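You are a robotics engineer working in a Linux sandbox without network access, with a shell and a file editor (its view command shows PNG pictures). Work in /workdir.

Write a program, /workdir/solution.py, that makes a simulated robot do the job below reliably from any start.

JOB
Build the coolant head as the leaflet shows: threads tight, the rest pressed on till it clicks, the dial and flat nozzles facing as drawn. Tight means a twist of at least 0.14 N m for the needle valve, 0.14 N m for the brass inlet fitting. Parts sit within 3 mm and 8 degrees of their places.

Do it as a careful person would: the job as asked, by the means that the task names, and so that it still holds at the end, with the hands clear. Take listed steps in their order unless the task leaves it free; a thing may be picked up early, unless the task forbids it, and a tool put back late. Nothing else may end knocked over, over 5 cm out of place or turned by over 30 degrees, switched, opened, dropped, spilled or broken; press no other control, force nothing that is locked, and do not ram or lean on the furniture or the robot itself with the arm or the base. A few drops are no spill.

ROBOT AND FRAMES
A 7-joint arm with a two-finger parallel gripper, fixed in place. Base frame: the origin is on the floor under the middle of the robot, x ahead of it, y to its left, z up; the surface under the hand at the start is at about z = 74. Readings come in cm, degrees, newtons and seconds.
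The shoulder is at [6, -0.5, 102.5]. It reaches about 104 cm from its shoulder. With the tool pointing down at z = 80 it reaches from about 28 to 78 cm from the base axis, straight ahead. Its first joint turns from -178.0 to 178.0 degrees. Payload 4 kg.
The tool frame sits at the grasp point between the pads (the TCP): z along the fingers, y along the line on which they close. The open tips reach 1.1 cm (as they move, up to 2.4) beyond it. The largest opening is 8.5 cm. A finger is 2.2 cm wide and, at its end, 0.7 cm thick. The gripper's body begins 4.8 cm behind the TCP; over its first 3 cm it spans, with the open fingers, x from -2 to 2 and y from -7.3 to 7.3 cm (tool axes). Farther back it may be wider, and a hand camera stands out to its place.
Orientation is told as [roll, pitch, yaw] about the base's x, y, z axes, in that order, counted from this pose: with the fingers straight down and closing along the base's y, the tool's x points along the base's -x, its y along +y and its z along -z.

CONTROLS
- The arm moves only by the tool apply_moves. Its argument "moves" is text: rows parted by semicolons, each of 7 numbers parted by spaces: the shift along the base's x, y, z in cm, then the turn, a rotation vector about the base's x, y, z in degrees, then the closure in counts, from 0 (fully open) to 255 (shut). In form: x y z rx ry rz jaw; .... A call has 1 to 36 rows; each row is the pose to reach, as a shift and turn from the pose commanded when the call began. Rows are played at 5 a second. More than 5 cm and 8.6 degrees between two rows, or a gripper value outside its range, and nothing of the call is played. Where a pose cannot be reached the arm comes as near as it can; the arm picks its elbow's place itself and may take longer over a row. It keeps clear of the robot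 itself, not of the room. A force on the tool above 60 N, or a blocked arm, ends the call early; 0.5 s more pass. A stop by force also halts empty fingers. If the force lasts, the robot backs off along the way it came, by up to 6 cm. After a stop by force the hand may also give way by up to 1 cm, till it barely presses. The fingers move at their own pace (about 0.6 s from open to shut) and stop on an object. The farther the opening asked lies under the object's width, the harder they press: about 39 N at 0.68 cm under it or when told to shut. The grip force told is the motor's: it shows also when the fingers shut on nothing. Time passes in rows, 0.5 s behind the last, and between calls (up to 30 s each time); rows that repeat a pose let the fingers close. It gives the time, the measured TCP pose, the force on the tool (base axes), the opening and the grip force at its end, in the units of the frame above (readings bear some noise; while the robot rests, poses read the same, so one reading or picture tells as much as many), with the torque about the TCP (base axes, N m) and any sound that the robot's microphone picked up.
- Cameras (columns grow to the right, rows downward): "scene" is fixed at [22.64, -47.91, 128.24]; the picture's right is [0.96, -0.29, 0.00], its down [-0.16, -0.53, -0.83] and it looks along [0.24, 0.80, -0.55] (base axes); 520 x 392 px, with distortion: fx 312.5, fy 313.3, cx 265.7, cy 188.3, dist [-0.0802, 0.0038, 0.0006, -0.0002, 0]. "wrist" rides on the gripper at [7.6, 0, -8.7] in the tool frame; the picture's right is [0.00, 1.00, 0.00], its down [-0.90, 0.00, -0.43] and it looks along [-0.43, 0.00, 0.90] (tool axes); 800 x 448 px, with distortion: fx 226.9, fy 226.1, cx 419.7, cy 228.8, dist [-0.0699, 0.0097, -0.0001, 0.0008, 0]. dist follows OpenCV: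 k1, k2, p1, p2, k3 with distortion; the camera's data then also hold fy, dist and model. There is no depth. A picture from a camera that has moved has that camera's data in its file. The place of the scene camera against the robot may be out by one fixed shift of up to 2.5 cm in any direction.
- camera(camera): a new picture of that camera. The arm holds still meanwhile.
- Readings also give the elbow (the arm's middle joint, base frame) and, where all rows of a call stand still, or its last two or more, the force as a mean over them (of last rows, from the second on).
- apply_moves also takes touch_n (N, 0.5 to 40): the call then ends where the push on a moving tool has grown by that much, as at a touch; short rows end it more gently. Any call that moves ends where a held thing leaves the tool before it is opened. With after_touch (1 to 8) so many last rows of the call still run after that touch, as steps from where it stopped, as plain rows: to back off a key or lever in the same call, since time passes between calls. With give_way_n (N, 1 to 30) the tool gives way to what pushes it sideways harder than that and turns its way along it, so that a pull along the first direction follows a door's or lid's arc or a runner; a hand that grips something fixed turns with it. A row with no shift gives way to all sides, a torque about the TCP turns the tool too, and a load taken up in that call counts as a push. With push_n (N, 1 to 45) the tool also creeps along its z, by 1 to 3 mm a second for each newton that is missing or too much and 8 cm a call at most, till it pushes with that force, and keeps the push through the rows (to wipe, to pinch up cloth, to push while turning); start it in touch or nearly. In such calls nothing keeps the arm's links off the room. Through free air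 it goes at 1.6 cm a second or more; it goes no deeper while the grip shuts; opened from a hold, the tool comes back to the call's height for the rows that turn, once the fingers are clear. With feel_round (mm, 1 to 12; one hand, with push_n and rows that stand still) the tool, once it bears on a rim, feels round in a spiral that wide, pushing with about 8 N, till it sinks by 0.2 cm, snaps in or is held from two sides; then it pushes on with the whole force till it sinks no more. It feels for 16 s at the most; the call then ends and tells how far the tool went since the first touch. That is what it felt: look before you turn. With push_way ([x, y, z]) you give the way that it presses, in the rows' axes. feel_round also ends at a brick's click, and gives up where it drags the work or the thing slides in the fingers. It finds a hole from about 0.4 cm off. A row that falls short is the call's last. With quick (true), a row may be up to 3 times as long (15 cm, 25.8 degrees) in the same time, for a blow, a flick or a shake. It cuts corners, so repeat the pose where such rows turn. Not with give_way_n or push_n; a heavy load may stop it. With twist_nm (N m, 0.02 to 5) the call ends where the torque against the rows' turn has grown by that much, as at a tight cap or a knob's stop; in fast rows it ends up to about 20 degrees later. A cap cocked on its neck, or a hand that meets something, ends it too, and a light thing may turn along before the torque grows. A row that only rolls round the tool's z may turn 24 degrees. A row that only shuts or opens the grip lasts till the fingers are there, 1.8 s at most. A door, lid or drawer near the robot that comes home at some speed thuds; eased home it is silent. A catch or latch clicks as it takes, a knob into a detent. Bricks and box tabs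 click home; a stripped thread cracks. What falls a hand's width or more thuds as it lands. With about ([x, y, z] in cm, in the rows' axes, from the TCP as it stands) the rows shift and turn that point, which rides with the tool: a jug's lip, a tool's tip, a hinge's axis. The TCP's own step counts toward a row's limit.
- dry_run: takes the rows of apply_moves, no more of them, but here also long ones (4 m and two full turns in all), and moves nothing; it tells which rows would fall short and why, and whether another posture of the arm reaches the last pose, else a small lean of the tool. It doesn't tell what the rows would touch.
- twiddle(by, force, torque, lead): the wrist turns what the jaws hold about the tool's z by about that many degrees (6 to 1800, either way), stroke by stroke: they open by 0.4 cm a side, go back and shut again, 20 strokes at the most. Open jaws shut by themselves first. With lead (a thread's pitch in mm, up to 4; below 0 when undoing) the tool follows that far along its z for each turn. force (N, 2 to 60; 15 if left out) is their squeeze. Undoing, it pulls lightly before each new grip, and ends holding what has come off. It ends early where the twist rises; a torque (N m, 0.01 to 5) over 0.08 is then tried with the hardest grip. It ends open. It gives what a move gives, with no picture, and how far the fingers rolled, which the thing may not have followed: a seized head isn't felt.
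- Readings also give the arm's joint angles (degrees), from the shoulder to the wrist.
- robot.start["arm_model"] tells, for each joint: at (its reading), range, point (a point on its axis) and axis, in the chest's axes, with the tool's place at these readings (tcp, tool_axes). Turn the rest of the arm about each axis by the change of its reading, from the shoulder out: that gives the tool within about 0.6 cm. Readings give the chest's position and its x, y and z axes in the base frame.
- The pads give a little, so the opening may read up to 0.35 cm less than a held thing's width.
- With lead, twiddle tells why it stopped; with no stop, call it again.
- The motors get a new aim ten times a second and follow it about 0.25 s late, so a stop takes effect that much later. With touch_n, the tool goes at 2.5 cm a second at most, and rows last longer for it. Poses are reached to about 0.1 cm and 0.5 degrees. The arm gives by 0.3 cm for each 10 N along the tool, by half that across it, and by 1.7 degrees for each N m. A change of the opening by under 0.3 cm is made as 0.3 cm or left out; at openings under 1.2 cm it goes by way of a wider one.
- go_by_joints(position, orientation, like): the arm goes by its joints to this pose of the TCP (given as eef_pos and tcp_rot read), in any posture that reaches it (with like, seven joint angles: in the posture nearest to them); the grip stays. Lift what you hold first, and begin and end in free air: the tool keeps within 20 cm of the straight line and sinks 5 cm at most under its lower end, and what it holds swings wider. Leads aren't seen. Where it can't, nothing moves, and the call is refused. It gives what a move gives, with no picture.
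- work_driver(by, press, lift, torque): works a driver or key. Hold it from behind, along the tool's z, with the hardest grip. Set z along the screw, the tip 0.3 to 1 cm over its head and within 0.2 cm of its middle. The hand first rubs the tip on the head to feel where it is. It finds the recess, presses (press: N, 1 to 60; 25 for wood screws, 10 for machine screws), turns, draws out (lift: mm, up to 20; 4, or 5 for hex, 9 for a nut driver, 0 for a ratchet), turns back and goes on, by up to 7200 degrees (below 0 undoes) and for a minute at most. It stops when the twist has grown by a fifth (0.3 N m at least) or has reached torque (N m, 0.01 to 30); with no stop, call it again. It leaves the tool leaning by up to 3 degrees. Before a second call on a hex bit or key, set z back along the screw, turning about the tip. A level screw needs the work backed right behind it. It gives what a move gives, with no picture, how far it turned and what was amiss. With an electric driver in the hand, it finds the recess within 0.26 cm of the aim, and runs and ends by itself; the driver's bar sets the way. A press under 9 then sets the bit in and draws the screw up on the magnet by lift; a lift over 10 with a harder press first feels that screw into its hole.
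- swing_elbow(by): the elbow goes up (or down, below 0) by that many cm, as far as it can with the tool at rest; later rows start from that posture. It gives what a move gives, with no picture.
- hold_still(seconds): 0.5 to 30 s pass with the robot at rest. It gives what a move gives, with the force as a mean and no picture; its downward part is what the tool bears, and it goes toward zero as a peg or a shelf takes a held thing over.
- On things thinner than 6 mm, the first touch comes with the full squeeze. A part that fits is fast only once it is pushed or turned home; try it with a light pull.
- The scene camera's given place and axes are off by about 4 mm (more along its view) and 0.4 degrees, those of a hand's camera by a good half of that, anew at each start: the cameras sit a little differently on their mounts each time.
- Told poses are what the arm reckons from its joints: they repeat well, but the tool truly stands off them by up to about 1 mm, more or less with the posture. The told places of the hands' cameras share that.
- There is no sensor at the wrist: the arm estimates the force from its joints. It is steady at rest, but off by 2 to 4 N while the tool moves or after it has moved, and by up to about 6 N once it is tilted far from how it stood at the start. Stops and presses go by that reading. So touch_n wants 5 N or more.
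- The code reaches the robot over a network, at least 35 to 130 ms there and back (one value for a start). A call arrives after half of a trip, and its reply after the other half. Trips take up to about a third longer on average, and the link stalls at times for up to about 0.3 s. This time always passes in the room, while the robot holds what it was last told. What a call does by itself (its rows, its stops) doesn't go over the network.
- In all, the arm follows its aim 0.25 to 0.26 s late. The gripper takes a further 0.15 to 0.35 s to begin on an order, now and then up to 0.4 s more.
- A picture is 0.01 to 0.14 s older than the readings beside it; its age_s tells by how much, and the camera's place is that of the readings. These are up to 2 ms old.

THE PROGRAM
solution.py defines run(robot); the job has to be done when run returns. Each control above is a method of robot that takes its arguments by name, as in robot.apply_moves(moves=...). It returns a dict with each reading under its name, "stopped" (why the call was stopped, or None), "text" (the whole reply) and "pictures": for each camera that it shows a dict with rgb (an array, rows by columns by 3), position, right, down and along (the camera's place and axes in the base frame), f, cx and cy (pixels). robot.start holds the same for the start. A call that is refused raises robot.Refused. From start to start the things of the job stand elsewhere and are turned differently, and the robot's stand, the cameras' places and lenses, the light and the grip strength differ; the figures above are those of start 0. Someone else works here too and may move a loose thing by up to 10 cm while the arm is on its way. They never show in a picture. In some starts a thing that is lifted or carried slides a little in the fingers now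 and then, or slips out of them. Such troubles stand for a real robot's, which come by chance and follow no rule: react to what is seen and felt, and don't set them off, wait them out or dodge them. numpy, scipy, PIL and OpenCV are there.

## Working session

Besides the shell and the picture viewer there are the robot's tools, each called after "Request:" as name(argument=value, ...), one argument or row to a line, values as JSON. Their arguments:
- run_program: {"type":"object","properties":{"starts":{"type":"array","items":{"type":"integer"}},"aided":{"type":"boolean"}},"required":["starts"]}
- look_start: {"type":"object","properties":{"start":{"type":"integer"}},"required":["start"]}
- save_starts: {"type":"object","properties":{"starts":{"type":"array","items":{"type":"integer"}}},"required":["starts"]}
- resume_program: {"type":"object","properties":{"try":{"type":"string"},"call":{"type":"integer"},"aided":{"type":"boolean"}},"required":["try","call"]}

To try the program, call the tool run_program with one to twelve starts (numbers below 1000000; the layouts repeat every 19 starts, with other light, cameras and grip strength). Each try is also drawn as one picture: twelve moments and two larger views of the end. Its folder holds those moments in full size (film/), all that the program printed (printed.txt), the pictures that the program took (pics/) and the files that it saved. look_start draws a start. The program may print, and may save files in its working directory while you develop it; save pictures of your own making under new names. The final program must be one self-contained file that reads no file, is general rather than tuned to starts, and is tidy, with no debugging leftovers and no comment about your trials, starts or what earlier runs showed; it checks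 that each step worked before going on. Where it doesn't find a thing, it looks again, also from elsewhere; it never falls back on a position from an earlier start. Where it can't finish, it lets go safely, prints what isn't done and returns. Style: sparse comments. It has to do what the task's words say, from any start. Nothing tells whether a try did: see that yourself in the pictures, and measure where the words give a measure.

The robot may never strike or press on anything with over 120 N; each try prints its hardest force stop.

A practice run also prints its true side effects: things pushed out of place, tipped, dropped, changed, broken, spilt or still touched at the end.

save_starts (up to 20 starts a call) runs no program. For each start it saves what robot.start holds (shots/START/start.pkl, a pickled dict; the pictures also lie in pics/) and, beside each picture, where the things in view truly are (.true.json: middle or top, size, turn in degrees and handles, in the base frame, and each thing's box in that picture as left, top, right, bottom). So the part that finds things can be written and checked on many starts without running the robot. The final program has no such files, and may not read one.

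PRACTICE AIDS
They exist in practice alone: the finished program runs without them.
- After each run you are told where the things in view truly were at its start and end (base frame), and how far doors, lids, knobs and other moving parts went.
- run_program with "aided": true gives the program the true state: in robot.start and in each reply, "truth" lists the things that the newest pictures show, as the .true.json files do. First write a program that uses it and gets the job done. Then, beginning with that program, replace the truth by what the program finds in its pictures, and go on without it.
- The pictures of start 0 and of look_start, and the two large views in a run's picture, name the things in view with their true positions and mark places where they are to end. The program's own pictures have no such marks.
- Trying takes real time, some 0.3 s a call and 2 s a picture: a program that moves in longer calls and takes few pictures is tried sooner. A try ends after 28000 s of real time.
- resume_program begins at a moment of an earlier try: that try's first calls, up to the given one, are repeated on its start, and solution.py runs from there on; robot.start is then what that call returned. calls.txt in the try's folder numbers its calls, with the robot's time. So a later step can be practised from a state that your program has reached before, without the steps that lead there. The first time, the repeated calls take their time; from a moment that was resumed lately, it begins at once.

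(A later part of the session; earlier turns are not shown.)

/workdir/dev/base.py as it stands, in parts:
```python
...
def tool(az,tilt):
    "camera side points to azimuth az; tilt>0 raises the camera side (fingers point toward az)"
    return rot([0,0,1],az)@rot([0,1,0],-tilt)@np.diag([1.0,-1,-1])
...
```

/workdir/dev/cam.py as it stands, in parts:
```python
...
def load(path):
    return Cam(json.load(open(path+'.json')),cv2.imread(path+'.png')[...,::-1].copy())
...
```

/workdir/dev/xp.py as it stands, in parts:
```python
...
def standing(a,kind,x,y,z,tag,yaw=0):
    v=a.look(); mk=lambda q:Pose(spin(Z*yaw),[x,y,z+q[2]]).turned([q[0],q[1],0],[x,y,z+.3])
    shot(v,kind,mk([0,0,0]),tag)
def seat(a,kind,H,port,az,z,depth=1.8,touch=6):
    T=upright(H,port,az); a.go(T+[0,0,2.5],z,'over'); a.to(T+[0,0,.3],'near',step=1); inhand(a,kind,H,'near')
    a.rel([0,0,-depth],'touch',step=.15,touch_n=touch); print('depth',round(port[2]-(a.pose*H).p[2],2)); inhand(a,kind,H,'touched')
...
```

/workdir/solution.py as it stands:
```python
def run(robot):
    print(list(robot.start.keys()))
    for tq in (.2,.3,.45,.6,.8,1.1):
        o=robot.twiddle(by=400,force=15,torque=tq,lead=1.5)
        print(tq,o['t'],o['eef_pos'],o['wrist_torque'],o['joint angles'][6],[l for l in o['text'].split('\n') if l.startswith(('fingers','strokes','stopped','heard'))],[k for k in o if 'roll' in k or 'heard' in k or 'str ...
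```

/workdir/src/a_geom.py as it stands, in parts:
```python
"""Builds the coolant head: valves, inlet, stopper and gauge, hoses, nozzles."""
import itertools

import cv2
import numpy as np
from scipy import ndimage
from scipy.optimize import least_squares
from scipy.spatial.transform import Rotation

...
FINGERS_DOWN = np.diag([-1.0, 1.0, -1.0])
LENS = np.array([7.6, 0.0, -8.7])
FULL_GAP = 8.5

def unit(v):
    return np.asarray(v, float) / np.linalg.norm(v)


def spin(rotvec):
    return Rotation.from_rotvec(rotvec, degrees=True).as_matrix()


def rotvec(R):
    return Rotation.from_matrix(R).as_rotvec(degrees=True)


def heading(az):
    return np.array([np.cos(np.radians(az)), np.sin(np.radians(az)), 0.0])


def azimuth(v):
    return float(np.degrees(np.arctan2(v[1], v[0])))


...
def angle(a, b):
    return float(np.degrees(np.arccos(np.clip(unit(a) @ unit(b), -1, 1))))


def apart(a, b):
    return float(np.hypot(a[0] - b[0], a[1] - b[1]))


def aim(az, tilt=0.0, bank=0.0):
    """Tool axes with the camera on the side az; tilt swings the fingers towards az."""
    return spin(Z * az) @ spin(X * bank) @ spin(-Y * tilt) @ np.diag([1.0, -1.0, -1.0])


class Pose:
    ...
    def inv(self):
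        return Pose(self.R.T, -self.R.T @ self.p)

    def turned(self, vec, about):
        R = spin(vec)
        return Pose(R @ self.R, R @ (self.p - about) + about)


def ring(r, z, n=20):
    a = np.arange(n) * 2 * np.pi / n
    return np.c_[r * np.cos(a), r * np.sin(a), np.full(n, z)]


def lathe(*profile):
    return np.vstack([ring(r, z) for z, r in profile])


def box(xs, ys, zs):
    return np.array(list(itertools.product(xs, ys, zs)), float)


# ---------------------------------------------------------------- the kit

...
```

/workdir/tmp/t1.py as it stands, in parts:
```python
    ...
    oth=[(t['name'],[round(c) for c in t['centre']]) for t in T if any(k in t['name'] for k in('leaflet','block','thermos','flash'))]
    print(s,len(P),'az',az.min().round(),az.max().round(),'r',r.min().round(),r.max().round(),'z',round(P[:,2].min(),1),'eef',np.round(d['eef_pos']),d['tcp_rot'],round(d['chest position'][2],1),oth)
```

View /workdir/tmp/v.png

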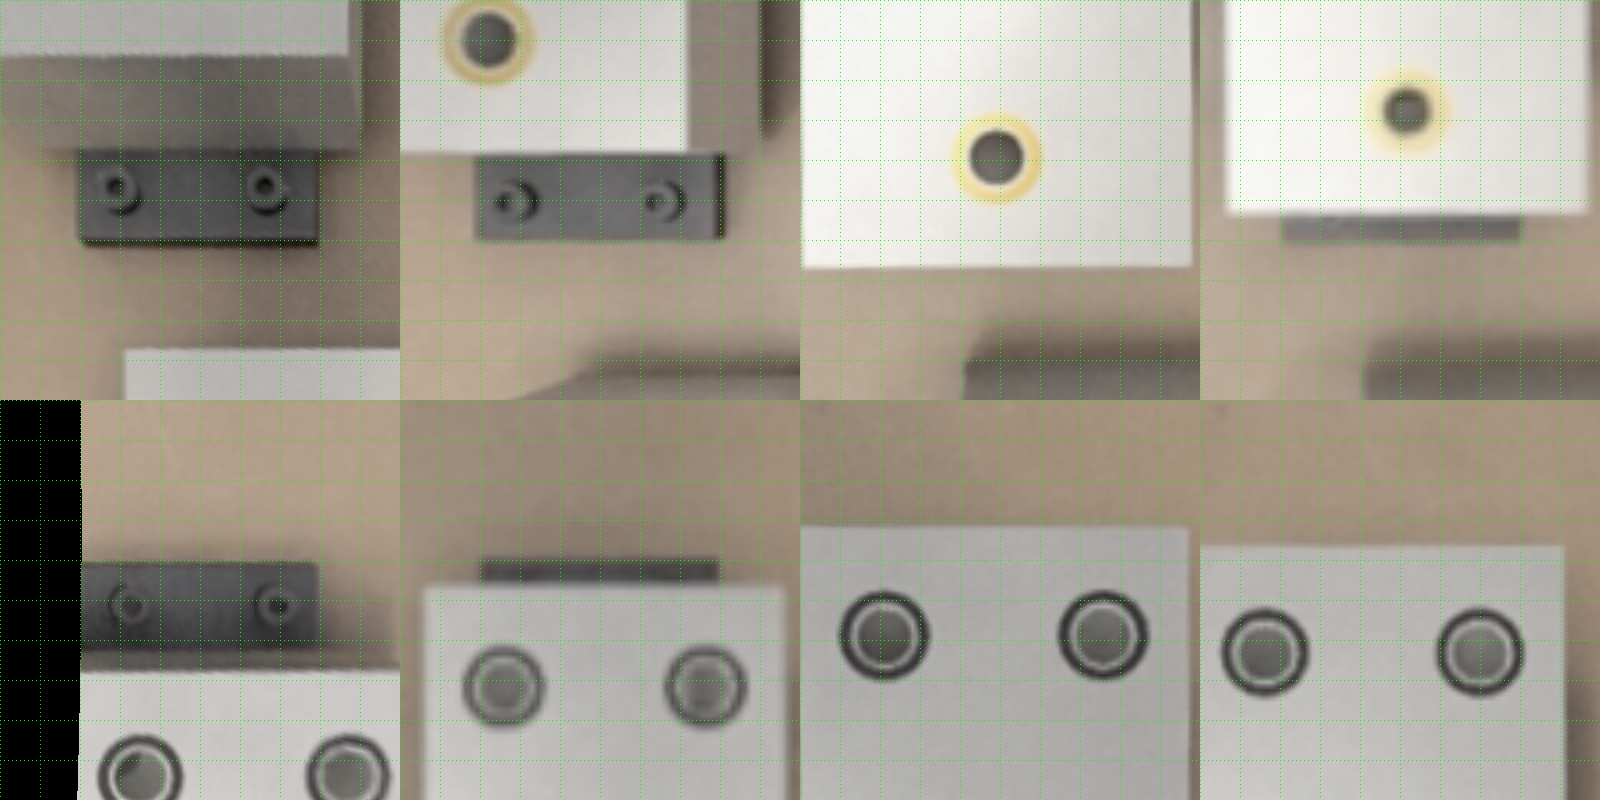

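```bash
cd /workdir && mkdir -p old && cp src/*.py dev/xp.py old/ && python3 - <<'E'
s=open('src/a_geom.py').read()
head=s[:s.index('# ---------------------------------------------------------------- the kit')]
head=head.replace('''import itertools

import cv2''','''import functools
import itertools

import cv2''').replace('''from scipy.optimize import least_squares
''','''from scipy.optimize import least_squares, linear_sum_assignment
from scipy.spatial import ConvexHull
''').replace('''LENS = np.array([7.6, 0.0, -8.7])
''','')
head=head.replace('''def apart(a, b):''','''def turn_between(a, b):
    return float(np.degrees(np.arccos(np.clip((np.sum(a * b) - 1) / 2, -1, 1))))


def apart(a, b):''')
body='''def slab(*levels):
    """A box that may taper, from two levels of x0, x1, y0, y1, z."""
    return np.vstack([box(level[:2], level[2:4], level[4:]) for level in levels])


def skin(solid, step):
    """Points over the surface of a slab."""
    corners = solid.reshape(2, 2, 2, 3)
    shares = [np.linspace(0, 1, int(np.linalg.norm(np.diff(corners, axis=k), axis=-1).max() / step) + 2) for k in range(3)]
    points = np.einsum("ai,bj,ck,ijkx->abcx", *[np.c_[1 - s, s] for s in shares], corners)
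    outer = np.ones(points.shape[:3], bool)
    outer[1:-1, 1:-1, 1:-1] = False
    return points[outer]


# ---------------------------------------------------------------- the kit and the gripper

RED, BRASS, ORANGE, BLUE, DARK, PALE, BENCH = range(7)


class Kind:
    """A part as convex pieces; z runs up its axis from the end that goes in, x is its wide way.

    It is gripped over the stretch zone, where it is width wide, and is home when depth deep in its seat.
    Lying on the bench, its axis dips by lean.
    """

    def __init__(self, name, pieces, colour, zone, width, depth, lean=0.0, flat=False):
        self.name, self.pieces, self.colour = name, pieces, colour
        self.zone, self.width, self.depth, self.lean, self.flat = zone, width, depth, lean, flat
        self.points = np.vstack([v for _, v in pieces])
        self.length = self.points[:, 2].max()
        self.middle = Z * self.length / 2
        self.colours = sorted({c for c, _ in pieces})
        self.mark = Z * np.mean([v[:, 2].mean() for c, v in pieces if c == colour])


def hose(size, balls):
    pieces = [(ORANGE, PEG), (ORANGE, lathe((1.6, 1.0), (3.0, 1.0)))]
    for z in 3.0 + 1.45 * np.arange(balls):
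        pieces.append((BLUE, lathe((z, .75), (z + .3, 1.0), (z + .6, 1.0), (z + 1.0, .85), (z + 1.4, .55))))
    top = 3.0 + 1.45 * balls
    pieces.append((BLUE, lathe((top - .1, .75), (top + .05, .75))))
    pieces.append((BLUE, lathe((top, .55), (top + .8, .55), (top + .9, .47))))
    return Kind(f"{size} hose", pieces, BLUE, (top - 2.8, top - 0.6), 2.0, 1.6)


def nozzle(style, pieces, lean, flat=False):
    socket = (ORANGE, lathe((0, 1.03), (1.3, 1.03)))
    return Kind(f"{style} nozzle", [socket] + pieces, ORANGE, (0.0, 1.3), 2.06, 0.9, lean, flat)


def flare(half):
    return [(ORANGE, np.vstack([ring(1.0, 1.3), box((-half, half), (-.22, .22), (3.8,))]))]


PEG = lathe((0, .45), (.12, .55), (1.6, .55))
THREAD = (BRASS, lathe((0, .42), (.12, .53), (1.2, .53)))
DIAL = lathe((-1.1, 2.1), (1.1, 2.1))[:, [0, 2, 1]] + 5.0 * Z
VALVE = Kind("needle valve", [THREAD, (BRASS, lathe((1.2, .85), (1.95, .85))), (BRASS, lathe((1.95, .35), (2.6, .35))),
                              (RED, lathe((2.55, 1.3), (4.2, 1.3)))], RED, (2.55, 4.2), 2.6, 1.2, -14.0)
INLET = Kind("inlet fitting", [THREAD, (BRASS, lathe((1.2, 1.3), (2.4, 1.3))),
                               (BRASS, lathe((2.4, .68), (5.05, .68), (5.2, .6)))], BRASS, (3.4, 5.1), 1.45, 1.2)
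STOPPER = Kind("stopper", [(DARK, PEG), (DARK, lathe((1.6, 1.0), (3.1, 1.0)))], DARK, (2.0, 3.3), 2.0, 1.6)
GAUGE = Kind("pressure gauge", [(BRASS, PEG), (BRASS, lathe((1.6, .76), (3.0, .76))), (DARK, DIAL)],
             BRASS, (4.1, 5.9), 4.2, 1.6, flat=True)
HOSES = [hose("stub", 2), hose("short", 4), hose("medium", 6), hose("long", 8)]
NOZZLES = [nozzle("needle", [(ORANGE, lathe((1.3, 1.03), (2.2, .3))), (PALE, lathe((2.2, .14), (5.2, .14)))], 12.0),
           nozzle("round", [(ORANGE, lathe((1.3, 1.03), (3.3, .38)))], 16.0),
           nozzle("flat", flare(1.25), 16.0, True),
           nozzle("fan", flare(2.4), 16.0, True)]


def resting(kind, x, y, az, lean, ground):
    """Pose of a part on the ground, its mark at x, y and its axis towards az, dipping by lean."""
    R = spin(Z * az) @ spin(Y * lean) @ np.array([[0.0, 0, 1], [1, 0, 0], [0, 1, 0]])
    p = np.array([x, y, 0.0]) - R @ kind.mark
    p[2] = ground - (kind.points @ R[2]).min()
    return Pose(R, p)


class Fixture:
    """A drilled block; the origin is the middle of its top and y runs along it."""

    def __init__(self, size, holes, extras=()):
        width, length, self.height = size
        self.holes = np.array([(x, y, 0.0) for x, y, _ in holes])
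        self.radii = [r for _, _, r in holes]
        self.solids = [box((-width / 2, width / 2), (-length / 2, length / 2), (-self.height, 0)), *extras]


ROW = 8.1 - 5.4 * np.arange(5)
MANIFOLD = Fixture((8.2, 31.6, 3.5), [(0, 13.5, .58)] + [(-2.3, y, .58) for y in ROW[:4]] + [(-2.3, ROW[4], .96)]
                   + [(2.3, y, .96) for y in ROW],
                   [box((-3, 3), (15.8 * end, 18 * end), (-3.5, -3.05)) for end in (1, -1)]
                   + [lathe((-3.1, .5), (-2.65, .5)) + [x, y, 0] for x in (-1.8, 1.8) for y in (-16.9, 16.9)])
VALVE_BLOCK = Fixture((11, 16, 2.4), [(x, y, .62) for x in (-3, 3) for y in (-5.5, 0, 5.5)])
HOSE_BLOCK = Fixture((6, 25, 2.4), [(0, y, .62) for y in 4.8 * np.arange(-2, 3)])


def tip_reach(gap):
    return float(np.sqrt(5.75 ** 2 - (gap / 2 - 0.55) ** 2) - 3.3)


def hand_pieces(gap):
    """The gripper as slabs in the tool frame: the fingers' ends, then their links and the palm, then the rest."""
    h, t = gap / 2, tip_reach(gap)
    knuckle = 6.25 + 0.12 * gap
    finger = [slab((-1.1, 1.1, h, h + .72, t), (-1.1, 1.1, h, h + .72, t - 3.75)),
              slab((-.8, .8, h + .5, h + 1.15, t - 1.0), (-1.0, 1.0, h + .3, h + 1.3, t - 3.9)),
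              slab((-1.2, 1.2, h + .3, h + 1.3, t - 3.6), (-1.4, 1.4, h + .2, h + 3.1, t - 4.6)),
              slab((-1.4, 1.4, h + .2, h + 3.1, t - 4.6), (-1.5, 1.5, h + .2, h + 3.3, t - 5.6)),
              slab((-1.4, 1.4, h + 2.0, h + 3.1, t - 5.0), (-1.5, 1.5, knuckle - 2, knuckle, -6.5)),
              slab((-1.5, 1.5, knuckle - 3, knuckle, -6.5), (-1.5, 1.5, 2.0, knuckle, -8.6)),
              slab((-2.0, 2.0, h + .2, h + 1.3, t - 4.0), (-2.0, 2.0, .7, 2.0, -7.7))]
    return [v * [1, side, 1] for v in finger for side in (1, -1)] + [
        slab((-2.0, 2.0, -2.2, 2.2, -5.8), (-3.7, 3.7, -4.0, 4.0, -9.0)),
        slab((-3.8, 3.8, -3.8, 3.8, -9.0), (-3.8, 3.8, -3.8, 3.8, -21.0)),
        slab((-5.4, -3.0, -1.6, 1.6, -7.7), (-5.4, -3.0, -1.6, 1.6, -11.5)),
        slab((6.2, 9.0, -1.4, 1.4, -8.1), (3.5, 10.2, -1.4, 1.4, -12.5)),
        slab((3.0, 8.3, -4.6, 4.6, -13.6), (3.0, 8.3, -4.6, 4.6, -16.8)),
        slab((-4.0, 4.0, -4.0, 4.0, -21.0), (-4.8, 4.8, -4.8, 4.8, -35.0))]


@functools.lru_cache(maxsize=None)
def hand_skin(gap):
    """Surface points of the fingers' ends, and of the rest of the gripper."""
    pieces = hand_pieces(gap)
    return (np.vstack([skin(v, 0.3) for v in pieces[:4]]),
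            np.vstack([skin(v, 0.7) for v in pieces[4:14]] + [skin(v, 1.2) for v in pieces[14:]]))
'''
open('src/a_geom.py','w').write(head+body)
E
cat > src/b_view.py <<'E'


# ---------------------------------------------------------------- pictures

def ramp(v, low, high):
    return np.clip((v - low) / (high - low), 0, 1)


def chroma(rgb):
    im = cv2.GaussianBlur(rgb.astype(np.float32), (0, 0), 0.6) + 6
    return np.log(im[..., 0] / im[..., 1]), np.log(im[..., 1] / im[..., 2]), im.mean(-1)


def disc(radius):
    return cv2.getStructuringElement(cv2.MORPH_ELLIPSE, (2 * radius + 1,) * 2)


def peaks(image, least, radius):
    """Indices of the local maxima above a level, highest first."""
    i, j = np.nonzero((image > least) & (image == cv2.dilate(image, disc(radius))))
    order = np.argsort(-image[i, j])
    return i[order], j[order]


class Eye:
    """What has been learnt about a camera: its seat on the mount and the bench's colour in it."""

    def __init__(self):
        self.shift, self.turn, self.bench = np.zeros(3), np.zeros(3), None

    def learn_bench(self, views):
        found = []
        for view in views:
            u, v, grey = chroma(view.rgb)
            wood = (u > .09) & (u < .36) & (v > .1) & (v < .4) & (grey > 50)
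            found.append(np.c_[u[wood], v[wood], grey[wood]])
        self.bench = np.median(np.vstack(found), 0)


class View:
    def __init__(self, picture, eye, tool=None, gap=FULL_GAP):
        self.rgb, self.eye, self.tool, self.gap = np.asarray(picture["rgb"]), eye, tool, gap
        axes = np.array([picture[k] for k in ("right", "down", "along")]).T
        self.told = Pose(Rotation.from_matrix(axes).as_matrix(), picture["position"])
        self.focal = np.array([picture["f"], picture.get("fy", picture["f"])])
        self.centre = np.array([picture["cx"], picture["cy"]])
        self.dist = np.array(picture.get("dist", np.zeros(5)), float)
        self.size = np.array(self.rgb.shape[1::-1])
        self.reseat()

    def reseat(self):
        self.cam = self.told * Pose(spin(self.eye.turn), self.eye.shift)

    def project(self, points, cam=None):
        cam = cam or self.cam
        q = (np.asarray(points, float) - cam.p) @ cam.R
        xy = q[..., :2] / np.maximum(q[..., 2:], 1e-3)
        xy *= np.minimum(1, 4 / np.maximum(np.linalg.norm(xy, axis=-1, keepdims=True), 1e-9))
        x, y = xy[..., 0], xy[..., 1]
        k1, k2, p1, p2, k3 = self.dist
        r = x * x + y * y
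        g = 1 + r * (k1 + r * (k2 + r * k3))
        bent = np.stack([x * g + 2 * p1 * x * y + p2 * (r + 2 * x * x), y * g + p1 * (r + 2 * y * y) + 2 * p2 * x * y], -1)
        return bent * self.focal + self.centre

    def on_plane(self, uv, z):
        K = np.array([[self.focal[0], 0, self.centre[0]], [0, self.focal[1], self.centre[1]], [0, 0, 1]])
        xy = cv2.undistortPoints(np.asarray(uv, float).reshape(-1, 1, 2), K, self.dist)[:, 0]
        rays = np.c_[xy, np.ones(len(xy))] @ self.cam.R.T
        return self.cam.p + rays * (z - self.cam.p[2]) / np.minimum(rays[:, 2:], -1e-3)

    def sample(self, image, points):
        uv = self.project(points)
        return ndimage.map_coordinates(image, [uv[..., 1], uv[..., 0]], order=1)

    def scale(self, point):
        """Pixels per cm at a point."""
        return self.focal[0] / np.linalg.norm(point - self.cam.p, axis=-1)

    def cover(self, solids, grow=0):
        """Mask of the pixels that convex solids cover."""
        mask = np.zeros(self.rgb.shape[:2], np.uint8)
        for solid in solids:
            mesh = skin(solid, 1.5) if len(solid) == 8 else solid
            mesh = mesh[(mesh - self.cam.p) @ self.cam.R[:, 2] > 0.5]
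            if len(mesh) > 2:
                cv2.fillConvexPoly(mask, cv2.convexHull(np.round(self.project(mesh) * 8).astype(np.int32)), 1, 8, 3)
        return (cv2.dilate(mask, disc(grow)) if grow else mask) > 0

    @functools.cached_property
    def hand(self):
        return self.cover([self.tool(v) for v in hand_pieces(self.gap)[:15]], 4)

    def shows(self, points, rim=6):
        uv = np.round(self.project(points)).astype(int)
        inside = ((uv >= rim) & (uv < self.size - rim)).all(-1)
        uv = np.clip(uv, 0, self.size - 1)
        return inside & ~self.hand[uv[..., 1], uv[..., 0]]

    @functools.cached_property
    def light(self):
        return self.rgb[..., 1].astype(np.float32) + self.rgb[..., 2] + 20

    @functools.cached_property
    def maps(self):
        """How much each pixel looks like each of the kit's colours, and like the bench."""
        u, v, grey = chroma(self.rgb)
        u, v, grey = u - self.eye.bench[0], v - self.eye.bench[1], grey / self.eye.bench[2]
        reddish = ramp(.27 * u - v, -.06, .06)
        yellowish = ramp(.32 * v + .12 - u, -.06, .06)
        unblue = ramp(v, -.5, -.36)
        warmth = (u + v + self.eye.bench[:2].sum()) * grey
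        return np.stack([
            ramp(u, .15, .65) * reddish,
            ramp(v, .08, .36) * yellowish,
            ramp(u, .1, .42) * (1 - reddish) * (1 - yellowish),
            ramp(-v, .28, .6),
            ramp(-grey, -.8, -.55) * ramp(-warmth, -.17, -.06) * unblue * ramp(-u, -.2, -.1),
            ramp(-(u + v), .1, .26) * unblue * ramp(-u, 0, .06) * ramp(grey, .55, .8),
            ramp(-np.hypot(u, v), -.15, -.08) * ramp(grey, .25, .38)], -1).astype(np.float32)

    def spots(self, z, step=0.2):
        """Dark round spots on a bright ground, as points in the plane z."""
        span = np.arange(-42, 42, step)
        grid = [self.cam.p[0], self.cam.p[1], z] + np.stack(np.meshgrid(span, span, [0.0]), -1)[:, :, 0]
        light = np.log(np.maximum(self.sample(self.light, grid), 20))
        hoop = disc(7) - np.pad(disc(6), 1)
        depth = cv2.erode(cv2.GaussianBlur(light, (0, 0), 0.8), hoop) - cv2.GaussianBlur(light, (0, 0), 2.2)
        found = grid[peaks(depth, 0.12, 8)]
        return found[self.shows(found)][:60]

    def hole(self, point, radius):
        """The pixel at the middle of a dark circle near a point, if its edge is seen all round."""
        spokes = ring(1.0, 0.0, 32)
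        if not self.shows(point + 1.4 * radius * spokes).all() or unit(self.cam.p - point)[2] < 0.55:
            return None
        span = np.arange(-.6, .61, .06)
        tries = point + np.stack(np.meshgrid(span, span, [0.0]), -1).reshape(-1, 1, 3)
        edge = np.log(self.sample(self.light, tries + spokes * (radius + .13)) / self.sample(self.light, tries + spokes * (radius - .13)))
        score = np.minimum(edge, 0.4).mean(1)
        if not score.max() > 0.15:
            return None
        point, radii = tries[score.argmax(), 0], radius + np.arange(-.25, .251, .01)
        basis = np.c_[spokes[:, :2], np.ones(32)]
        for _ in range(2):
            rise = np.maximum(np.gradient(self.sample(self.light, point + spokes[:, None] * radii[:, None]), axis=1), 0) ** 3
            found = rise @ radii / (rise.sum(1) + 1e-9)
            circle = np.linalg.lstsq(basis, found, rcond=None)[0]
            point = point + [circle[0], circle[1], 0]
        return self.project(point) if np.std(basis @ circle - found) < 0.04 else None


class Patch:
    """A window of a view, round some points, in which a drawn part is compared with the picture."""

    def __init__(self, view, kind, points, hidden, held=False):
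        self.view, self.kind = view, kind
        uv, self.scale = view.project(points), view.scale(points.mean(0))
        self.low = np.clip(np.floor(uv.min(0) - 0.9 * self.scale - 2), 0, view.size - 2).astype(int)
        high = np.clip(np.ceil(uv.max(0) + 0.9 * self.scale + 2), self.low + 2, view.size).astype(int)
        self.step = 2 if self.scale > 14 else 3
        self.shape = tuple(high - self.low)
        window = np.s_[self.low[1]:high[1], self.low[0]:high[0]]
        self.seen = view.maps[window][..., kind.colours]
        self.weight = np.ones(self.seen.shape, np.float32) / self.scale ** 0.5
        self.weight[view.hand[window]] *= [float(held and c not in (DARK, PALE)) for c in kind.colours]
        self.weight[hidden[window]] = 0
        if PALE in kind.colours:
            self.weight[..., kind.colours.index(PALE)] *= 0.5
        if kind is GAUGE:
            face = view.maps[window][..., PALE] * view.cover([points], 2)[window]
            self.seen[..., 1] = np.minimum(self.seen[..., 1] + face, 1)

    def draw(self, pose):
        kind, k = self.kind, self.step
        world = pose(kind.points)
        uv = np.round(((self.view.project(world) - self.low + .5) * k - .5) * 16).astype(np.int32)
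        far = np.linalg.norm(world - self.view.cam.p, axis=1)
        ends = np.cumsum([0] + [len(v) for _, v in kind.pieces])
        canvas = np.zeros((self.shape[1] * k, self.shape[0] * k, 3), np.uint8)
        for i in np.argsort([-far[a:b].mean() for a, b in zip(ends, ends[1:])]):
            paint = [255 * (c == kind.colours.index(kind.pieces[i][0])) for c in range(3)]
            cv2.fillConvexPoly(canvas, cv2.convexHull(uv[ends[i]:ends[i + 1]]), paint, cv2.LINE_AA, 4)
        small = cv2.resize(canvas.astype(np.float32), self.shape, interpolation=cv2.INTER_AREA)
        return cv2.GaussianBlur(small, (0, 0), 0.7)[..., :len(kind.colours)] / 255

    def misfit(self, pose, blur=0.0):
        error = (self.draw(pose) - self.seen) * self.weight
        return (cv2.GaussianBlur(error, (0, 0), blur) if blur else error).ravel()

    def sums(self, pose):
        """Overlap of drawing and picture, the drawing, the picture near it, and the drawing were all in sight."""
        drawn = self.draw(pose)
        near = cv2.dilate(drawn.max(-1), disc(int(0.5 * self.scale) + 1))[..., None] > 0.3
        d, s = drawn * self.weight, self.seen * self.weight
        return np.array([(d * s).sum(), (d * d).sum(), (s * s * near).sum(), (drawn * drawn).sum() / self.scale])


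class Match:
    """How well pictures bear out a pose: likeness from 0 to 1, the share in sight, and how much it explains."""

    def __init__(self, patches, pose):
        both, drawn, seen, whole = sum((patch.sums(pose) for patch in patches), np.full(4, 1e-6))
        self.pose, self.likeness, self.sight = pose, 2 * both / (drawn + seen + 0.5), drawn / (whole + 0.5)
        self.gain = 2 * both - drawn


def fit(patches, make, start, steps, slack, blurs=(2.0, 0.0)):
    """Gauss-Newton on the parameters of the pose make(); slack is the spread allowed about the start."""
    x, steps, stiff = np.array(start, float), np.array(steps, float), 0.06 / np.array(slack, float)

    def residual(x, blur):
        pose = make(x)
        return np.concatenate([patch.misfit(pose, blur) for patch in patches] + [(x - start) * stiff])

    for blur in blurs:
        r = residual(x, blur)
        for _ in range(8):
            J = np.array([residual(x + d, blur) - residual(x - d, blur) for d in np.diag(steps)], float).T / 2
            move = np.clip(-np.linalg.solve(J.T @ J + 1e-6 * np.eye(len(x)), J.T @ r), -15, 15)
            tries = [(x + move * steps * f, residual(x + move * steps * f, blur)) for f in (1.6, 1.0, 0.4)]
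            new, r_new = min(tries, key=lambda t: t[1] @ t[1])
            if r_new @ r_new >= r @ r:
                break
            x, r = new, r_new
            if np.abs(move).max() < 0.1:
                break
    return Match(patches, make(x))
E
cat > src/c_arm.py <<'E'


# ---------------------------------------------------------------- the arm

class Trouble(Exception):
    """A step did not work out."""


class Chain:
    """Kinematics from the robot's own description of its joints."""

    def __init__(self, start, tool):
        model = start["arm_model"]
        chest = Pose(np.array(start["chest axes"]).T, start["chest position"])
        self.home, self.limits, self.tool = np.radians(model["at"]), np.radians(model["range"]), tool
        self.points = chest(model["point"])
        self.axes = np.array([unit(chest.R @ a) for a in model["axis"]])
        self.shoulder = np.r_[self.points[0, :2], self.points[1, 2]]
        joints = [self.shoulder, self.points[3], self.points[5], tool.p]
        self.upper, self.fore, self.palm = np.linalg.norm(np.diff(joints, axis=0), axis=1)

    def forward(self, q):
        """For rows of joint angles: the tool's place and axes, and the joints' places and axes."""
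        R, t, points, axes = np.tile(np.eye(3), (len(q), 1, 1)), np.zeros((len(q), 3)), [], []
        for j in range(7):
            points.append(R @ self.points[j] + t)
            axes.append(R @ self.axes[j])
            R = R @ Rotation.from_rotvec(np.outer(q[:, j] - self.home[j], self.axes[j])).as_matrix()
            t = points[-1] - R @ self.points[j]
        return R @ self.tool.p + t, R @ self.tool.R, np.stack(points, 1), np.stack(axes, 1)

    def solve(self, pose, q):
        """Rows of joint angles brought to a pose, and which of them got there."""
        for _ in range(30):
            p, R, points, axes = self.forward(q)
            error = np.c_[(pose.p - p) / 30, Rotation.from_matrix(pose.R @ R.transpose(0, 2, 1)).as_rotvec()]
            there = np.linalg.norm(error, axis=1) < 0.003
            if there.all():
                break
            Jt = np.concatenate([np.cross(axes, p[:, None] - points) / 30, axes], 2)
            dq = (Jt @ np.linalg.solve(Jt.transpose(0, 2, 1) @ Jt + 1e-3 * np.eye(6), error[..., None]))[..., 0]
            dq *= np.minimum(1, 0.5 / (np.abs(dq).max(1, keepdims=True) + 1e-9))
            q = np.clip(q + dq, self.limits[:, 0] + .06, self.limits[:, 1] - .06)
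        return q, there

    def postures(self, poses, near):
        """Joint angles for the first pose from which the others follow, the most comfortable first."""
        spread = np.random.default_rng(0).uniform(-1, 1, (90, 7)) * np.radians([40, 20, 50, 30, 160, 60, 170])
        q = np.vstack([np.radians([azimuth(poses[-1].p - self.shoulder), 35, 0, 85, 0, 60, 0]) + spread, near])
        q[:5, 1:] = np.radians([[45, 0, 80, 0, 55, twist] for twist in (-140, -70, 0, 70, 140)])
        q[:5, 0] = np.radians(azimuth(poses[-1].p - self.shoulder))
        strain = np.zeros(len(q))
        for k, pose in enumerate(poses[::-1]):
            new, there = self.solve(pose, q)
            used = (new - self.limits.mean(1)) / (np.ptp(self.limits, axis=1) / 2)
            strain = np.maximum(strain, (used ** 8).sum(1) + .5 * new[:, 2] ** 2 + .06 * new[:, 4] ** 2
                                + .5 * np.exp(-(new[:, 5] / .25) ** 2) + .15 * (new[:, 5] < 0) + bool(k) * ((new - q) ** 2).sum(1))
            q, strain = new[there], strain[there]
            if not len(q):
                break
        return q[np.argsort(strain + 0.015 * ((q - near) ** 2).sum(1))]

    def ease(self, pose):
        """Roughly how many degrees the tightest joint has left at a pose."""
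        wrist = pose.p - self.palm * pose.R[:, 2]
        span = np.linalg.norm(wrist - self.shoulder)
        if not 20 < span < self.upper + self.fore - 0.3:
            return -99.0
        n = (wrist - self.shoulder) / span
        along = (self.upper ** 2 - self.fore ** 2 + span ** 2) / (2 * span)
        up, side = unit(Z - n * n[2]), unit([n[1], -n[0], 0])
        swing = np.radians([[0], [-20], [20], [-40], [40]])
        uppers = along * n + np.sqrt(self.upper ** 2 - along ** 2) * (np.cos(swing) * up + np.sin(swing) * side)
        fores = (wrist - self.shoulder - uppers) / self.fore
        bend = angle(fores[0], uppers[0])
        flex = np.degrees(np.arccos(np.clip(fores @ pose.R[:, 2], -1, 1)))
        limits = np.degrees(self.limits[:, 1])
        return float(min(limits[5] - flex.min() - 3, limits[3] - bend - 5, (bend - 9) * 1.2))


def between(a, b, step, turn):
    """Poses along the straight way from a to b, without a."""
    vec = rotvec(b.R @ a.R.T)
    n = int(max(1, np.ceil(np.linalg.norm(b.p - a.p) / step), np.ceil(np.linalg.norm(vec) / turn)))
    return [Pose(spin(vec * k / n) @ a.R, a.p + (b.p - a.p) * k / n) for k in range(1, n + 1)]


class Arm:
    """The robot's calls; pose is where the tool is measured to be, goal where it is told to be."""

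    def __init__(self, robot):
        self.robot, self.eye = robot, Eye()
        self.note(robot.start)
        self.jaw, self.goal = 0, self.pose
        self.chain = Chain(robot.start, self.pose)

    def note(self, reply):
        R = Rotation.from_euler("xyz", reply["tcp_rot"], degrees=True).as_matrix() @ FINGERS_DOWN
        self.reply, self.pose, self.gap = reply, Pose(R, reply["eef_pos"]), reply["finger_gap"]
        self.joints = np.radians(reply["joint angles"])
        self.force = np.array(reply.get("mean force", reply["contact_force"]), float)

    def said(self, *phrases):
        return any(phrase in self.reply["text"].lower() for phrase in phrases)

    def near(self, pose, shift, turn):
        return np.linalg.norm(pose.p - self.pose.p) < shift and turn_between(pose.R, self.pose.R) < turn

    def play(self, poses, **options):
        """One call of rows; False if it stopped or fell short."""
        rows = [np.r_[pose.p - self.goal.p, rotvec(pose.R @ self.goal.R.T)] for pose in poses]
        moves = "; ".join(" ".join(f"{v:.3f}" for v in row) + f" {self.jaw}" for row in rows)
        self.note(self.robot.apply_moves(moves=moves, **options))
        done = not self.reply["stopped"] and not self.said("out of reach")
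        self.goal = poses[-1] if done and "push_n" not in options else self.pose
        return done

    def slide(self, *way, step=2.0, turn=6.0, **options):
        rows = [row for a, b in zip((self.goal,) + way, way) for row in between(a, b, step, turn)]
        return all(self.play(rows[k:k + 20], **options) for k in range(0, len(rows), 20))

    def settle(self, pose):
        """In free air: takes out what is left between the commanded and the measured pose."""
        for _ in range(2):
            if not self.near(pose, 0.15, 0.8):
                self.goal = self.pose
                self.slide(pose)
        return self.near(pose, 0.3, 1.6)

    def jump(self, pose, posture):
        angles = Rotation.from_matrix(pose.R @ FINGERS_DOWN).as_euler("xyz", degrees=True)
        try:
            self.note(self.robot.go_by_joints(position=pose.p.tolist(), orientation=angles.tolist(),
                                              like=np.degrees(posture).tolist()))
        except self.robot.Refused:
            return False
        there = not self.reply["stopped"] and self.near(pose, 0.6, 2.5)
        self.goal = pose if there else self.pose
        return there

    def fingers(self, gap):
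        jaw = int(round(np.interp(gap, [0, 1.8, 2.66, 4.22, FULL_GAP], [255, 200, 175, 130, 0])))
        if jaw != self.jaw:
            self.jaw = jaw
            self.play([self.goal] * 3)

    def twiddle(self, **options):
        self.note(self.robot.twiddle(**options))
        self.goal, self.jaw = self.pose, -1
        return abs(self.reply.get("fingers rolled", 0.0))

    def look(self):
        return View(self.robot.camera(camera="wrist")["pictures"]["wrist"], self.eye, self.pose, self.gap)
E
cat > src/d_bench.py <<'E'


# ---------------------------------------------------------------- what is on the bench

CELL, CELLS = 0.15, 1500
NOTHING = -1000.0


class Part:
    """A part with its pose; propped if it may lean on something, seat once it is in one."""

    def __init__(self, kind, pose, views=(), propped=False):
        self.kind, self.pose, self.views, self.propped = kind, pose, list(views), propped
        self.seat, self.held, self.lost, self.tried = None, None, False, []

    @property
    def middle(self):
        return self.pose(self.kind.middle)

    @property
    def lying(self):
        return abs(self.pose.R[2, 2]) < 0.75

    def solids(self):
        return [self.pose(v) for _, v in self.kind.pieces]


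class Relief:
    """Heights of what stands on the bench, grown by several margins."""

    def __init__(self, bench, heights):
        self.bench, self.heights, self.layers = bench, heights, []
        for k in range(1, 11):
            heights = cv2.dilate(heights, disc(1) if k % 2 == 0 else np.ones((3, 3), np.uint8))
            if k in (1, 2, 3, 5, 10):
                self.layers.insert(0, (k * CELL, heights))

    def room(self, points):
        """The widest margin that all the points keep."""
        cells = self.bench.cells(points)
        return next((m for m, layer in self.layers if (points[..., 2] > layer[cells] + 0.7 * m).all()), 0.0)

    def clear(self, points):
        return points[..., 2].min() > self.bench.table + 1.2 and \
            (points[..., 2] > self.layers[0][1][self.bench.cells(points)] + 1.2).all()


def match_holes(holes, spots):
    """The pose that puts most of a hole pattern on the spots, and which holes it puts there."""
    a, b = holes[:, 0] + 1j * holes[:, 1], spots[:, 0] + 1j * spots[:, 1]
    da, db = a[:, None] - a, b[:, None] - b
    i, j, k, m = np.nonzero((np.abs(np.abs(da)[..., None, None] - np.abs(db)) < 0.45) & np.triu(np.abs(da) > 9)[..., None, None])
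    if not len(i):
        return None, np.zeros(len(a), bool)
    turn = np.exp(1j * np.angle(db[k, m] / da[i, j]))
    shift = (b[k] + b[m] - turn * (a[i] + a[j])) / 2
    miss = np.abs((turn[:, None] * a + shift[:, None])[..., None] - b).min(-1)
    best = np.minimum(miss, 0.7).sum(1).argmin()
    pose = Pose(spin(Z * np.degrees(np.angle(turn[best]))), [shift[best].real, shift[best].imag, spots[0, 2]])
    return pose, miss[best] < 0.5


def sightings(fixture, pose, views):
    found = [(k, hole, view.hole(pose(hole), radius)) for k, view in enumerate(views)
             for hole, radius in zip(fixture.holes, fixture.radii)]
    return [sighting for sighting in found if sighting[2] is not None]


class Bench:
    def __init__(self, shoulder, table):
        self.shoulder, self.table = shoulder, table
        self.origin = shoulder[:2] - CELL * CELLS / 2
        self.floor = np.full((CELLS, CELLS), table + 18, np.float32)
        self.usable = np.zeros((CELLS, CELLS), bool)
        self.manifold, self.fixtures, self.parts, self.cached = None, [], [], {}

    def cells(self, points):
        index = np.clip(((points[..., :2] - self.origin) / CELL + 0.5).astype(int), 0, CELLS - 1)
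        return index[..., 0], index[..., 1]

    def grid(self, every):
        span = np.arange(0, CELLS, every) * CELL
        return np.stack(np.meshgrid(self.origin[0] + span, self.origin[1] + span, [self.table], indexing="ij"), -1)[:, :, 0]

    def stamp(self, heights, solid):
        (i0, i1), (j0, j1) = self.cells(np.array([solid.min(0), solid.max(0)]))
        xy = self.origin + CELL * np.stack(np.mgrid[i0:i1 + 1, j0:j1 + 1], -1)
        faces = ConvexHull(solid).equations
        up = faces[:, 2] > -1e-6
        level = -(xy @ faces[:, :2].T + faces[:, 3]) / np.where(up, np.maximum(faces[:, 2], 1e-6), faces[:, 2])
        top, window = level[..., up].min(-1), heights[i0:i1 + 1, j0:j1 + 1]
        window[:] = np.where(top >= level[..., ~up].max(-1), np.maximum(window, top), window)

    def others(self, *skip):
        return [part for part in self.parts if part not in skip and not part.held and not part.lost]

    def relief(self, *skip):
        parts = self.others(*skip)
        key = (id(self.floor), *[part.pose.p.tobytes() for part in parts])
        if key not in self.cached:
            heights = self.floor.copy()
            for solid in (solid for part in parts for solid in part.solids()):
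                self.stamp(heights, solid)
            self.cached = {**dict(list(self.cached.items())[-2:]), key: Relief(self, heights)}
        return self.cached[key]

    def ground(self, point):
        return max(self.table, float(self.floor[self.cells(point)]))

    def find_manifold(self, view):
        pose, hits = match_holes(MANIFOLD.holes, view.spots(self.table + MANIFOLD.height))
        if hits.sum() >= 10 and hits[0]:
            self.manifold = pose

    def calibrate(self, views):
        """Fits the manifold's pose and the hand camera's seat to the ports as all the views show them."""
        eye = views[0].eye
        for _ in range(2):
            seen, start = sightings(MANIFOLD, self.manifold, views), self.manifold
            if len(seen) < 25:
                raise Trouble("the manifold's ports are not seen clearly")

            def pose(x):
                return Pose(spin(Z * x[9]) @ start.R, start.p + x[6:9])

            def residual(x):
                sway, ports = x[10:].reshape(-1, 3), pose(x)
                cams = [view.told * Pose(spin(x[3:6]), x[:3]) + d for view, d in zip(views, sway)]
                return np.concatenate([views[k].project(ports(hole), cams[k]) - uv for k, hole, uv in seen] + [3 * x[10:], .3 * x[:6]])

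            x = least_squares(residual, np.r_[eye.shift, eye.turn, np.zeros(4 + 3 * len(views))], loss="soft_l1", f_scale=0.3).x
            eye.shift, eye.turn, self.manifold = x[:3], x[3:6], pose(x)
            for view in views:
                view.reseat()
        self.table = self.manifold.p[2] - MANIFOLD.height

    def agreed(self, views, colour, points):
        """How much the views that show some points see a colour there."""
        shown = np.array([view.shows(points) * view.scale(points) ** 2 for view in views])
        seen = np.array([view.sample(view.maps[..., colour], points) for view in views])
        return ((seen * shown).sum(0) / (shown.sum(0) + 10)).astype(np.float32)

    def find_blocks(self, views):
        """Finds the two storage blocks by their holes, and the hoses that stand in one."""
        top = self.table + HOSE_BLOCK.height
        grid = self.grid(3)[60:-60, 60:-60] + Z * 6.0
        hoses = grid[peaks(cv2.GaussianBlur(self.agreed(views, BLUE, grid), (0, 0), 1.5), 0.55, 6)][:8] * [1, 1, 0] + Z * top
        spots = np.vstack([view.spots(top) for view in views])
        close = np.linalg.norm(spots[:, None] - spots, axis=-1) < 0.45
        local = np.abs(self.manifold.inv()(spots))
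        chosen = (close.sum(1) >= 3) & (close.argmax(1) == np.arange(len(spots))) & ((local[:, 0] > 5) | (local[:, 1] > 17))
        spots = (close @ spots / close.sum(1, keepdims=True))[chosen]
        self.fixtures, standing = [(MANIFOLD, self.manifold)], []
        for fixture, points in ((VALVE_BLOCK, spots), (HOSE_BLOCK, np.vstack([spots, hoses]))):
            rough, hits = match_holes(fixture.holes, points)
            if hits.sum() < len(hits) - 1:
                continue
            seen = sightings(fixture, rough, views)

            def pose(x):
                return Pose(spin(Z * x[2]) @ rough.R, rough.p + [x[0], x[1], 0])

            x = least_squares(lambda x: np.concatenate([views[k].project(pose(x)(hole)) - uv for k, hole, uv in seen] + [.3 * x]),
                              np.zeros(3), loss="soft_l1", f_scale=0.3).x
            self.fixtures.append((fixture, pose(x)))
            for hole in pose(x)(fixture.holes):
                levels = np.arange(2.0, 16.0, 0.2)
                blue = self.agreed(views, BLUE, hole + levels[:, None] * Z) > 0.72
                if blue[:12].mean() > 0.8:
                    kind = min(HOSES, key=lambda k: abs(k.length - k.depth - levels[0] - 0.2 * blue.sum()))
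                    standing.append(Part(kind, Pose(np.eye(3), hole - Z * kind.depth), views))
        return standing

    def map_surroundings(self, views, least):
        """Heights of the fixtures, of strange things at least that wide, and of walls beyond the bench."""
        every = 4
        grid, step = self.grid(every), CELL * every

        def votes(points):
            return sum((view.sample(view.maps[..., BENCH], points) > 0.5) & view.shows(points) for view in views)

        bare = (votes(grid) >= 2).astype(np.uint8)
        labels = ndimage.label(cv2.morphologyEx(bare, cv2.MORPH_OPEN, disc(3)))[0]
        outline = cv2.convexHull(cv2.findNonZero((labels == np.bincount(labels[labels > 0]).argmax()).astype(np.uint8)))
        bench = cv2.fillConvexPoly(np.zeros_like(bare), outline, 1)
        near = (np.linalg.norm(grid[..., :2] - self.shoulder[:2], axis=-1) < 55).astype(np.uint8)
        open_air = cv2.fillConvexPoly(np.zeros_like(bare), cv2.convexHull(cv2.findNonZero(bench | near)), 1)

        fixed = np.full((CELLS, CELLS), NOTHING, np.float32)
        for solid in (pose(solid) for fixture, pose in self.fixtures for solid in fixture.solids):
            self.stamp(fixed, solid)
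        known = fixed.copy()
        for solid in (solid for part in self.others() for solid in part.solids()):
            self.stamp(known, solid)
        known = cv2.dilate((known[::every, ::every] > 0).astype(np.uint8), disc(2))
        strange = cv2.morphologyEx(cv2.erode(bench, disc(3)) & (1 - bare) & (1 - known), cv2.MORPH_OPEN, disc(int(least / 2 / step)))

        heights = np.where(cv2.dilate(open_air, disc(14)) > 0, NOTHING, self.table + 70).astype(np.float32)
        i, j = np.nonzero(strange)
        for level in np.arange(2.0, 32.0, 2.0):
            heights[i, j] = self.table + level
            hidden = votes(grid[i, j] + Z * level) < 2
            i, j = i[hidden], j[hidden]

        def fine(coarse):
            return np.roll(np.kron(coarse, np.ones((every, every), coarse.dtype)), -every // 2, (0, 1))

        self.floor, self.cached = np.maximum(fixed, fine(cv2.dilate(heights, disc(1)))), {}
        self.usable = fine(bench & (1 - cv2.dilate(strange, disc(1)))) > 0

    def in_sight(self, view, point):
        ray = point + np.arange(1.0, 30.0, 0.4)[:, None] * unit(view.cam.p - point)
        return bool(view.shows(point, 12)) and (ray[:, 2] > self.floor[self.cells(ray)]).all()

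    def clutter(self, view, kind, point, *skip):
        """Mask of the pixels that say nothing about a part at a point: what is before it, or coloured like it."""
        solids = []
        for part in self.others(*skip):
            before = view.scale(part.middle) > view.scale(point)
            solids += [part.pose(v) for c, v in part.kind.pieces if before or c in kind.colours]
        for fixture, pose in self.fixtures:
            low, high = fixture.solids[0][[0, -1]]
            beyond, cam = [np.r_[p - high, low - p] for p in (pose.inv()(point), pose.inv()(view.cam.p))]
            if cam[beyond.argmax()] < 0:
                solids.append(pose(fixture.solids[0]))
            if DARK in kind.colours:
                solids += [pose(solid) for solid in fixture.solids[1:]]
            if DARK in kind.colours or (BRASS in kind.colours and fixture is MANIFOLD):
                solids += [pose(hole + ring(1.05, 0.0)) for hole in fixture.holes]
        return view.cover(solids, 1)

    def patches(self, kind, points, views, *skip):
        return [Patch(view, kind, points, self.clutter(view, kind, points.mean(0), *skip)) for view in views]

    def best_views(self, views, point, most):
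        views = [view for view in views if self.in_sight(view, point)]
        return sorted(views, key=lambda view: -view.scale(point) * unit(view.cam.p - point)[2])[:most]

    def candidates(self, kind, views, most):
        """Places where the views agree on a part's colour that nothing known accounts for."""
        usable = self.usable[::2, ::2]
        grid = self.grid(2)
        grid[..., 2] = np.maximum(self.floor[::2, ::2], self.table) + 1.0
        points, total, weight = grid[usable], 0.0, 10.0
        for view in views:
            fresh = view.maps[..., kind.colour] * ~self.clutter(view, kind, view.cam.p)
            shown = view.shows(points) * view.scale(points) ** 2
            total, weight = total + view.sample(fresh, points) * shown, weight + shown
        score = np.zeros(usable.shape, np.float32)
        score[usable] = total / weight
        return grid[peaks(cv2.GaussianBlur(score, (0, 0), 2.2), 0.1, 7)][:most]

    def rest(self, kind, patches, start, ground):
        """Fits a part that rests freely on level ground."""
        axis = start.R[:, 2]
        lean = kind.lean if abs(axis[2]) < 0.75 else -90 * np.sign(axis[2])
        return fit(patches, lambda x: resting(kind, *x, lean, ground),
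                   [*start(kind.mark)[:2], azimuth(start.R[:, 0]) - 90], [.04, .04, 1], [3, 3, 60])

    def lean(self, kind, patches, start):
        """Fits a part that may be raised or tilted."""
        mark = start(kind.mark)
        across = start.R[:, 0] if abs(start.R[2, 2]) < 0.75 else X
        return fit(patches, lambda x: start.turned(across * x[3] + np.cross(start.R[:, 2], across) * x[4], mark) + x[:3],
                   np.zeros(5), [.04, .04, .04, 1, 1], [2, 2, .5, 12, 40], (1.0, 0.0))

    def identify(self, kind, spot, views):
        """The best fit of a kind of part at a spot, lying or standing."""
        views = self.best_views(views, spot, 3)
        reach = max(kind.mark[2], kind.length - kind.mark[2], 2.0)
        patches, ground = self.patches(kind, spot + lathe((-1.0, reach), (1.5, reach)), views), spot[2] - 1.0
        starts = [resting(kind, *spot[:2], az, kind.lean, ground) for az in range(0, 360, 20)]
        if kind.length < 6:
            starts += [resting(kind, *spot[:2], az, lean, ground) for lean in (-90, 90) for az in ((0, 60, 120) if kind.flat else (0,))]
        starts.sort(key=lambda pose: sum(np.square(patch.misfit(pose, 2.0)).sum() for patch in patches))
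        return max((self.rest(kind, patches, start, ground) for start in starts[:3]), key=lambda match: match.gain)

    def place(self, kind, pose, views):
        """A new part at a fitted pose, fitted freely if it touches something."""
        part = Part(kind, pose, self.best_views(views, pose(kind.mark) + Z * 0.5, 5))
        points = pose(kind.points)
        part.propped = self.relief().room(points) < 0.25 or points[:, 2].min() > self.table + 0.2
        if part.propped:
            part.pose = self.lean(kind, self.patches(kind, points, part.views), pose).pose
        self.parts.append(part)
        return part

    def search(self, kinds, views):
        """Looks for these parts in the views; returns the kinds that it did not find."""
        missing = []
        for kind in (k for k in (*HOSES[::-1], VALVE, GAUGE, INLET, STOPPER) for _ in range(kinds.count(k))):
            matches = [self.identify(kind, spot, views) for spot in self.candidates(kind, views, 3)]
            best = max(matches, key=lambda match: match.likeness * min(1, 2 * match.sight), default=None)
            if best and best.likeness > 0.68:
                self.place(kind, best.pose, views)
            else:
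                missing.append(kind)
        nozzles = [kind for kind in kinds if kind in NOZZLES]
        spots = self.candidates(nozzles[0], views, len(nozzles) + 1) if nozzles else []
        matches = [[self.identify(kind, spot, views) for kind in nozzles] for spot in spots]
        if matches:
            for i, j in zip(*linear_sum_assignment([[match.likeness for match in row] for row in matches], maximize=True)):
                if matches[i][j].likeness > 0.68:
                    self.place(nozzles[j], matches[i][j].pose, views)
                    nozzles[j] = None
        return missing + [kind for kind in nozzles if kind]
E
cat > src/e_plan.py <<'E'


# ---------------------------------------------------------------- getting about

class Pilot:
    """Moves the hand, and what it holds, clear of everything on the bench."""

    def __init__(self, arm, bench):
        self.arm, self.bench, self.chain = arm, bench, arm.chain

    def room(self, relief, tool, gap):
        """The margin round the fingers at a pose; none if the rest of the hand is too near anything."""
        fingers, body = (tool(points) for points in hand_skin(round(gap, 1)))
        if fingers[:, 2].min() < self.bench.table + 0.2 or body[:, 2].min() < self.bench.table + 0.5:
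            return 0.0
        return min(relief.room(fingers), 0.7 * relief.room(body)) if relief.room(body) > 0.25 else 0.0

    def outline(self):
        fingers, body = hand_skin(round(self.arm.gap, 1))
        return np.vstack([fingers[::7], body[::2]] + [part.held(part.kind.points) for part in self.bench.parts if part.held])

    def links_clear(self, relief, q):
        joints = self.chain.forward(q)[2]
        line = joints[:, 3, None] + np.linspace(0, 1, 12)[:, None] * (joints[:, 5] - joints[:, 3])[:, None]
        return relief.clear(line[:, :, None] + np.vstack([ring(5.0, 0.0, 8), ring(3.5, -3.5, 6), [-5 * Z]]))

    def posture(self, relief, poses):
        return next((q for q in self.chain.postures(poses, self.arm.joints)[:8] if self.links_clear(relief, q[None])), None)

    def line_clear(self, relief, a, b):
        return relief.clear(np.array([pose(self.outline()) for pose in [a] + between(a, b, 1.0, 4.0)]))

    def swing_clear(self, relief, a, b):
        """Whether the joints may go straight from one posture to another."""
        q = np.linspace(a, b, int(np.abs(b - a).max() / 0.035) + 2)
        p, R = self.chain.forward(q)[:2]
        chord = p[-1] - p[0]
        share = np.clip((p - p[0]) @ chord / (chord @ chord + 1e-9), 0, 1)
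        if np.linalg.norm(p - p[0] - share[:, None] * chord, axis=1).max() > 17 or p[:, 2].min() < p[[0, -1], 2].min() - 4:
            return False
        return self.links_clear(relief, q) and relief.clear(self.outline() @ R.transpose(0, 2, 1) + p[:, None])

    def exits(self, relief, pose, q):
        """Ways up from a pose into free air, each with its length and the posture at its end."""
        found, corner, base = [], [], pose
        for rise in (0, 2, 4, 7, 10, 14, 19, 25):
            end = pose + Z * rise
            if corner or (rise and self.chain.ease(end) < min(6, self.chain.ease(pose) - 2)):
                corner = [base]
                end = end + heading(azimuth(self.chain.shoulder - pose.p)) * 0.8 * (end.p - base.p)[2]
            else:
                base = end
            new, there = self.chain.solve(end, q[None])
            if not there[0] or (corner and not self.line_clear(relief, base + (end.p - base.p) * 0.4, end)):
                break
            q = new[0]
            if relief.clear(end(self.outline())):
                found.append((rise, corner + [end], q))
        return found

    def route(self, relief, goal, posture):
        """The way up, the stops in the air with their postures, and the way down."""
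        ups, downs = self.exits(relief, self.arm.pose, self.arm.joints), self.exits(relief, goal, posture)
        for up, down in sorted(itertools.product(ups, downs), key=lambda pair: pair[0][0] + pair[1][0])[:40]:
            if self.swing_clear(relief, up[2], down[2]):
                return up[1], [(down[1][-1], down[2])], down[1][-2::-1] + [goal]
        for share, bend in itertools.product((0.5, 0.0, 1.0), ([15, 0, 85, 0, 80], [20, 0, 100, 0, 0], [0, 0, 90, 0, 45])):
            via = self.arm.joints + share * (posture - self.arm.joints)
            via[1:6] = np.radians(bend) + [0, 0, 0, via[4], 0]
            up = next((up for up in ups if self.swing_clear(relief, up[2], via)), None)
            down = up and next((down for down in downs if self.swing_clear(relief, via, down[2])), None)
            if down:
                p, R = self.chain.forward(via[None])[:2]
                return up[1], [(Pose(R[0], p[0]), via), (down[1][-1], down[2])], down[1][-2::-1] + [goal]
        return None

    def travel(self, goal, *then):
        """Takes the hand to a pose in a posture from which it can go on through the poses then."""
        arm, relief = self.arm, self.bench.relief()
        postures = [q for q in self.chain.postures([goal, *then], arm.joints)[:30] if self.links_clear(relief, q[None])]
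        if postures and np.abs(postures[0] - arm.joints).max() < 0.4 and arm.near(goal, 8, 20) \
                and self.line_clear(relief, arm.pose, goal) and arm.slide(goal) and arm.settle(goal):
            return
        tried = []
        for posture in postures:
            if len(tried) == 4 or any(np.abs(posture - q).max() < 0.5 for q in tried):
                continue
            tried.append(posture)
            route = self.route(relief, goal, posture)
            if route:
                up, stops, down = route
                if not arm.near(up[-1], 0.3, 2) and not arm.slide(*up) and arm.reply["stopped"]:
                    raise Trouble("the hand was stopped on its way up")
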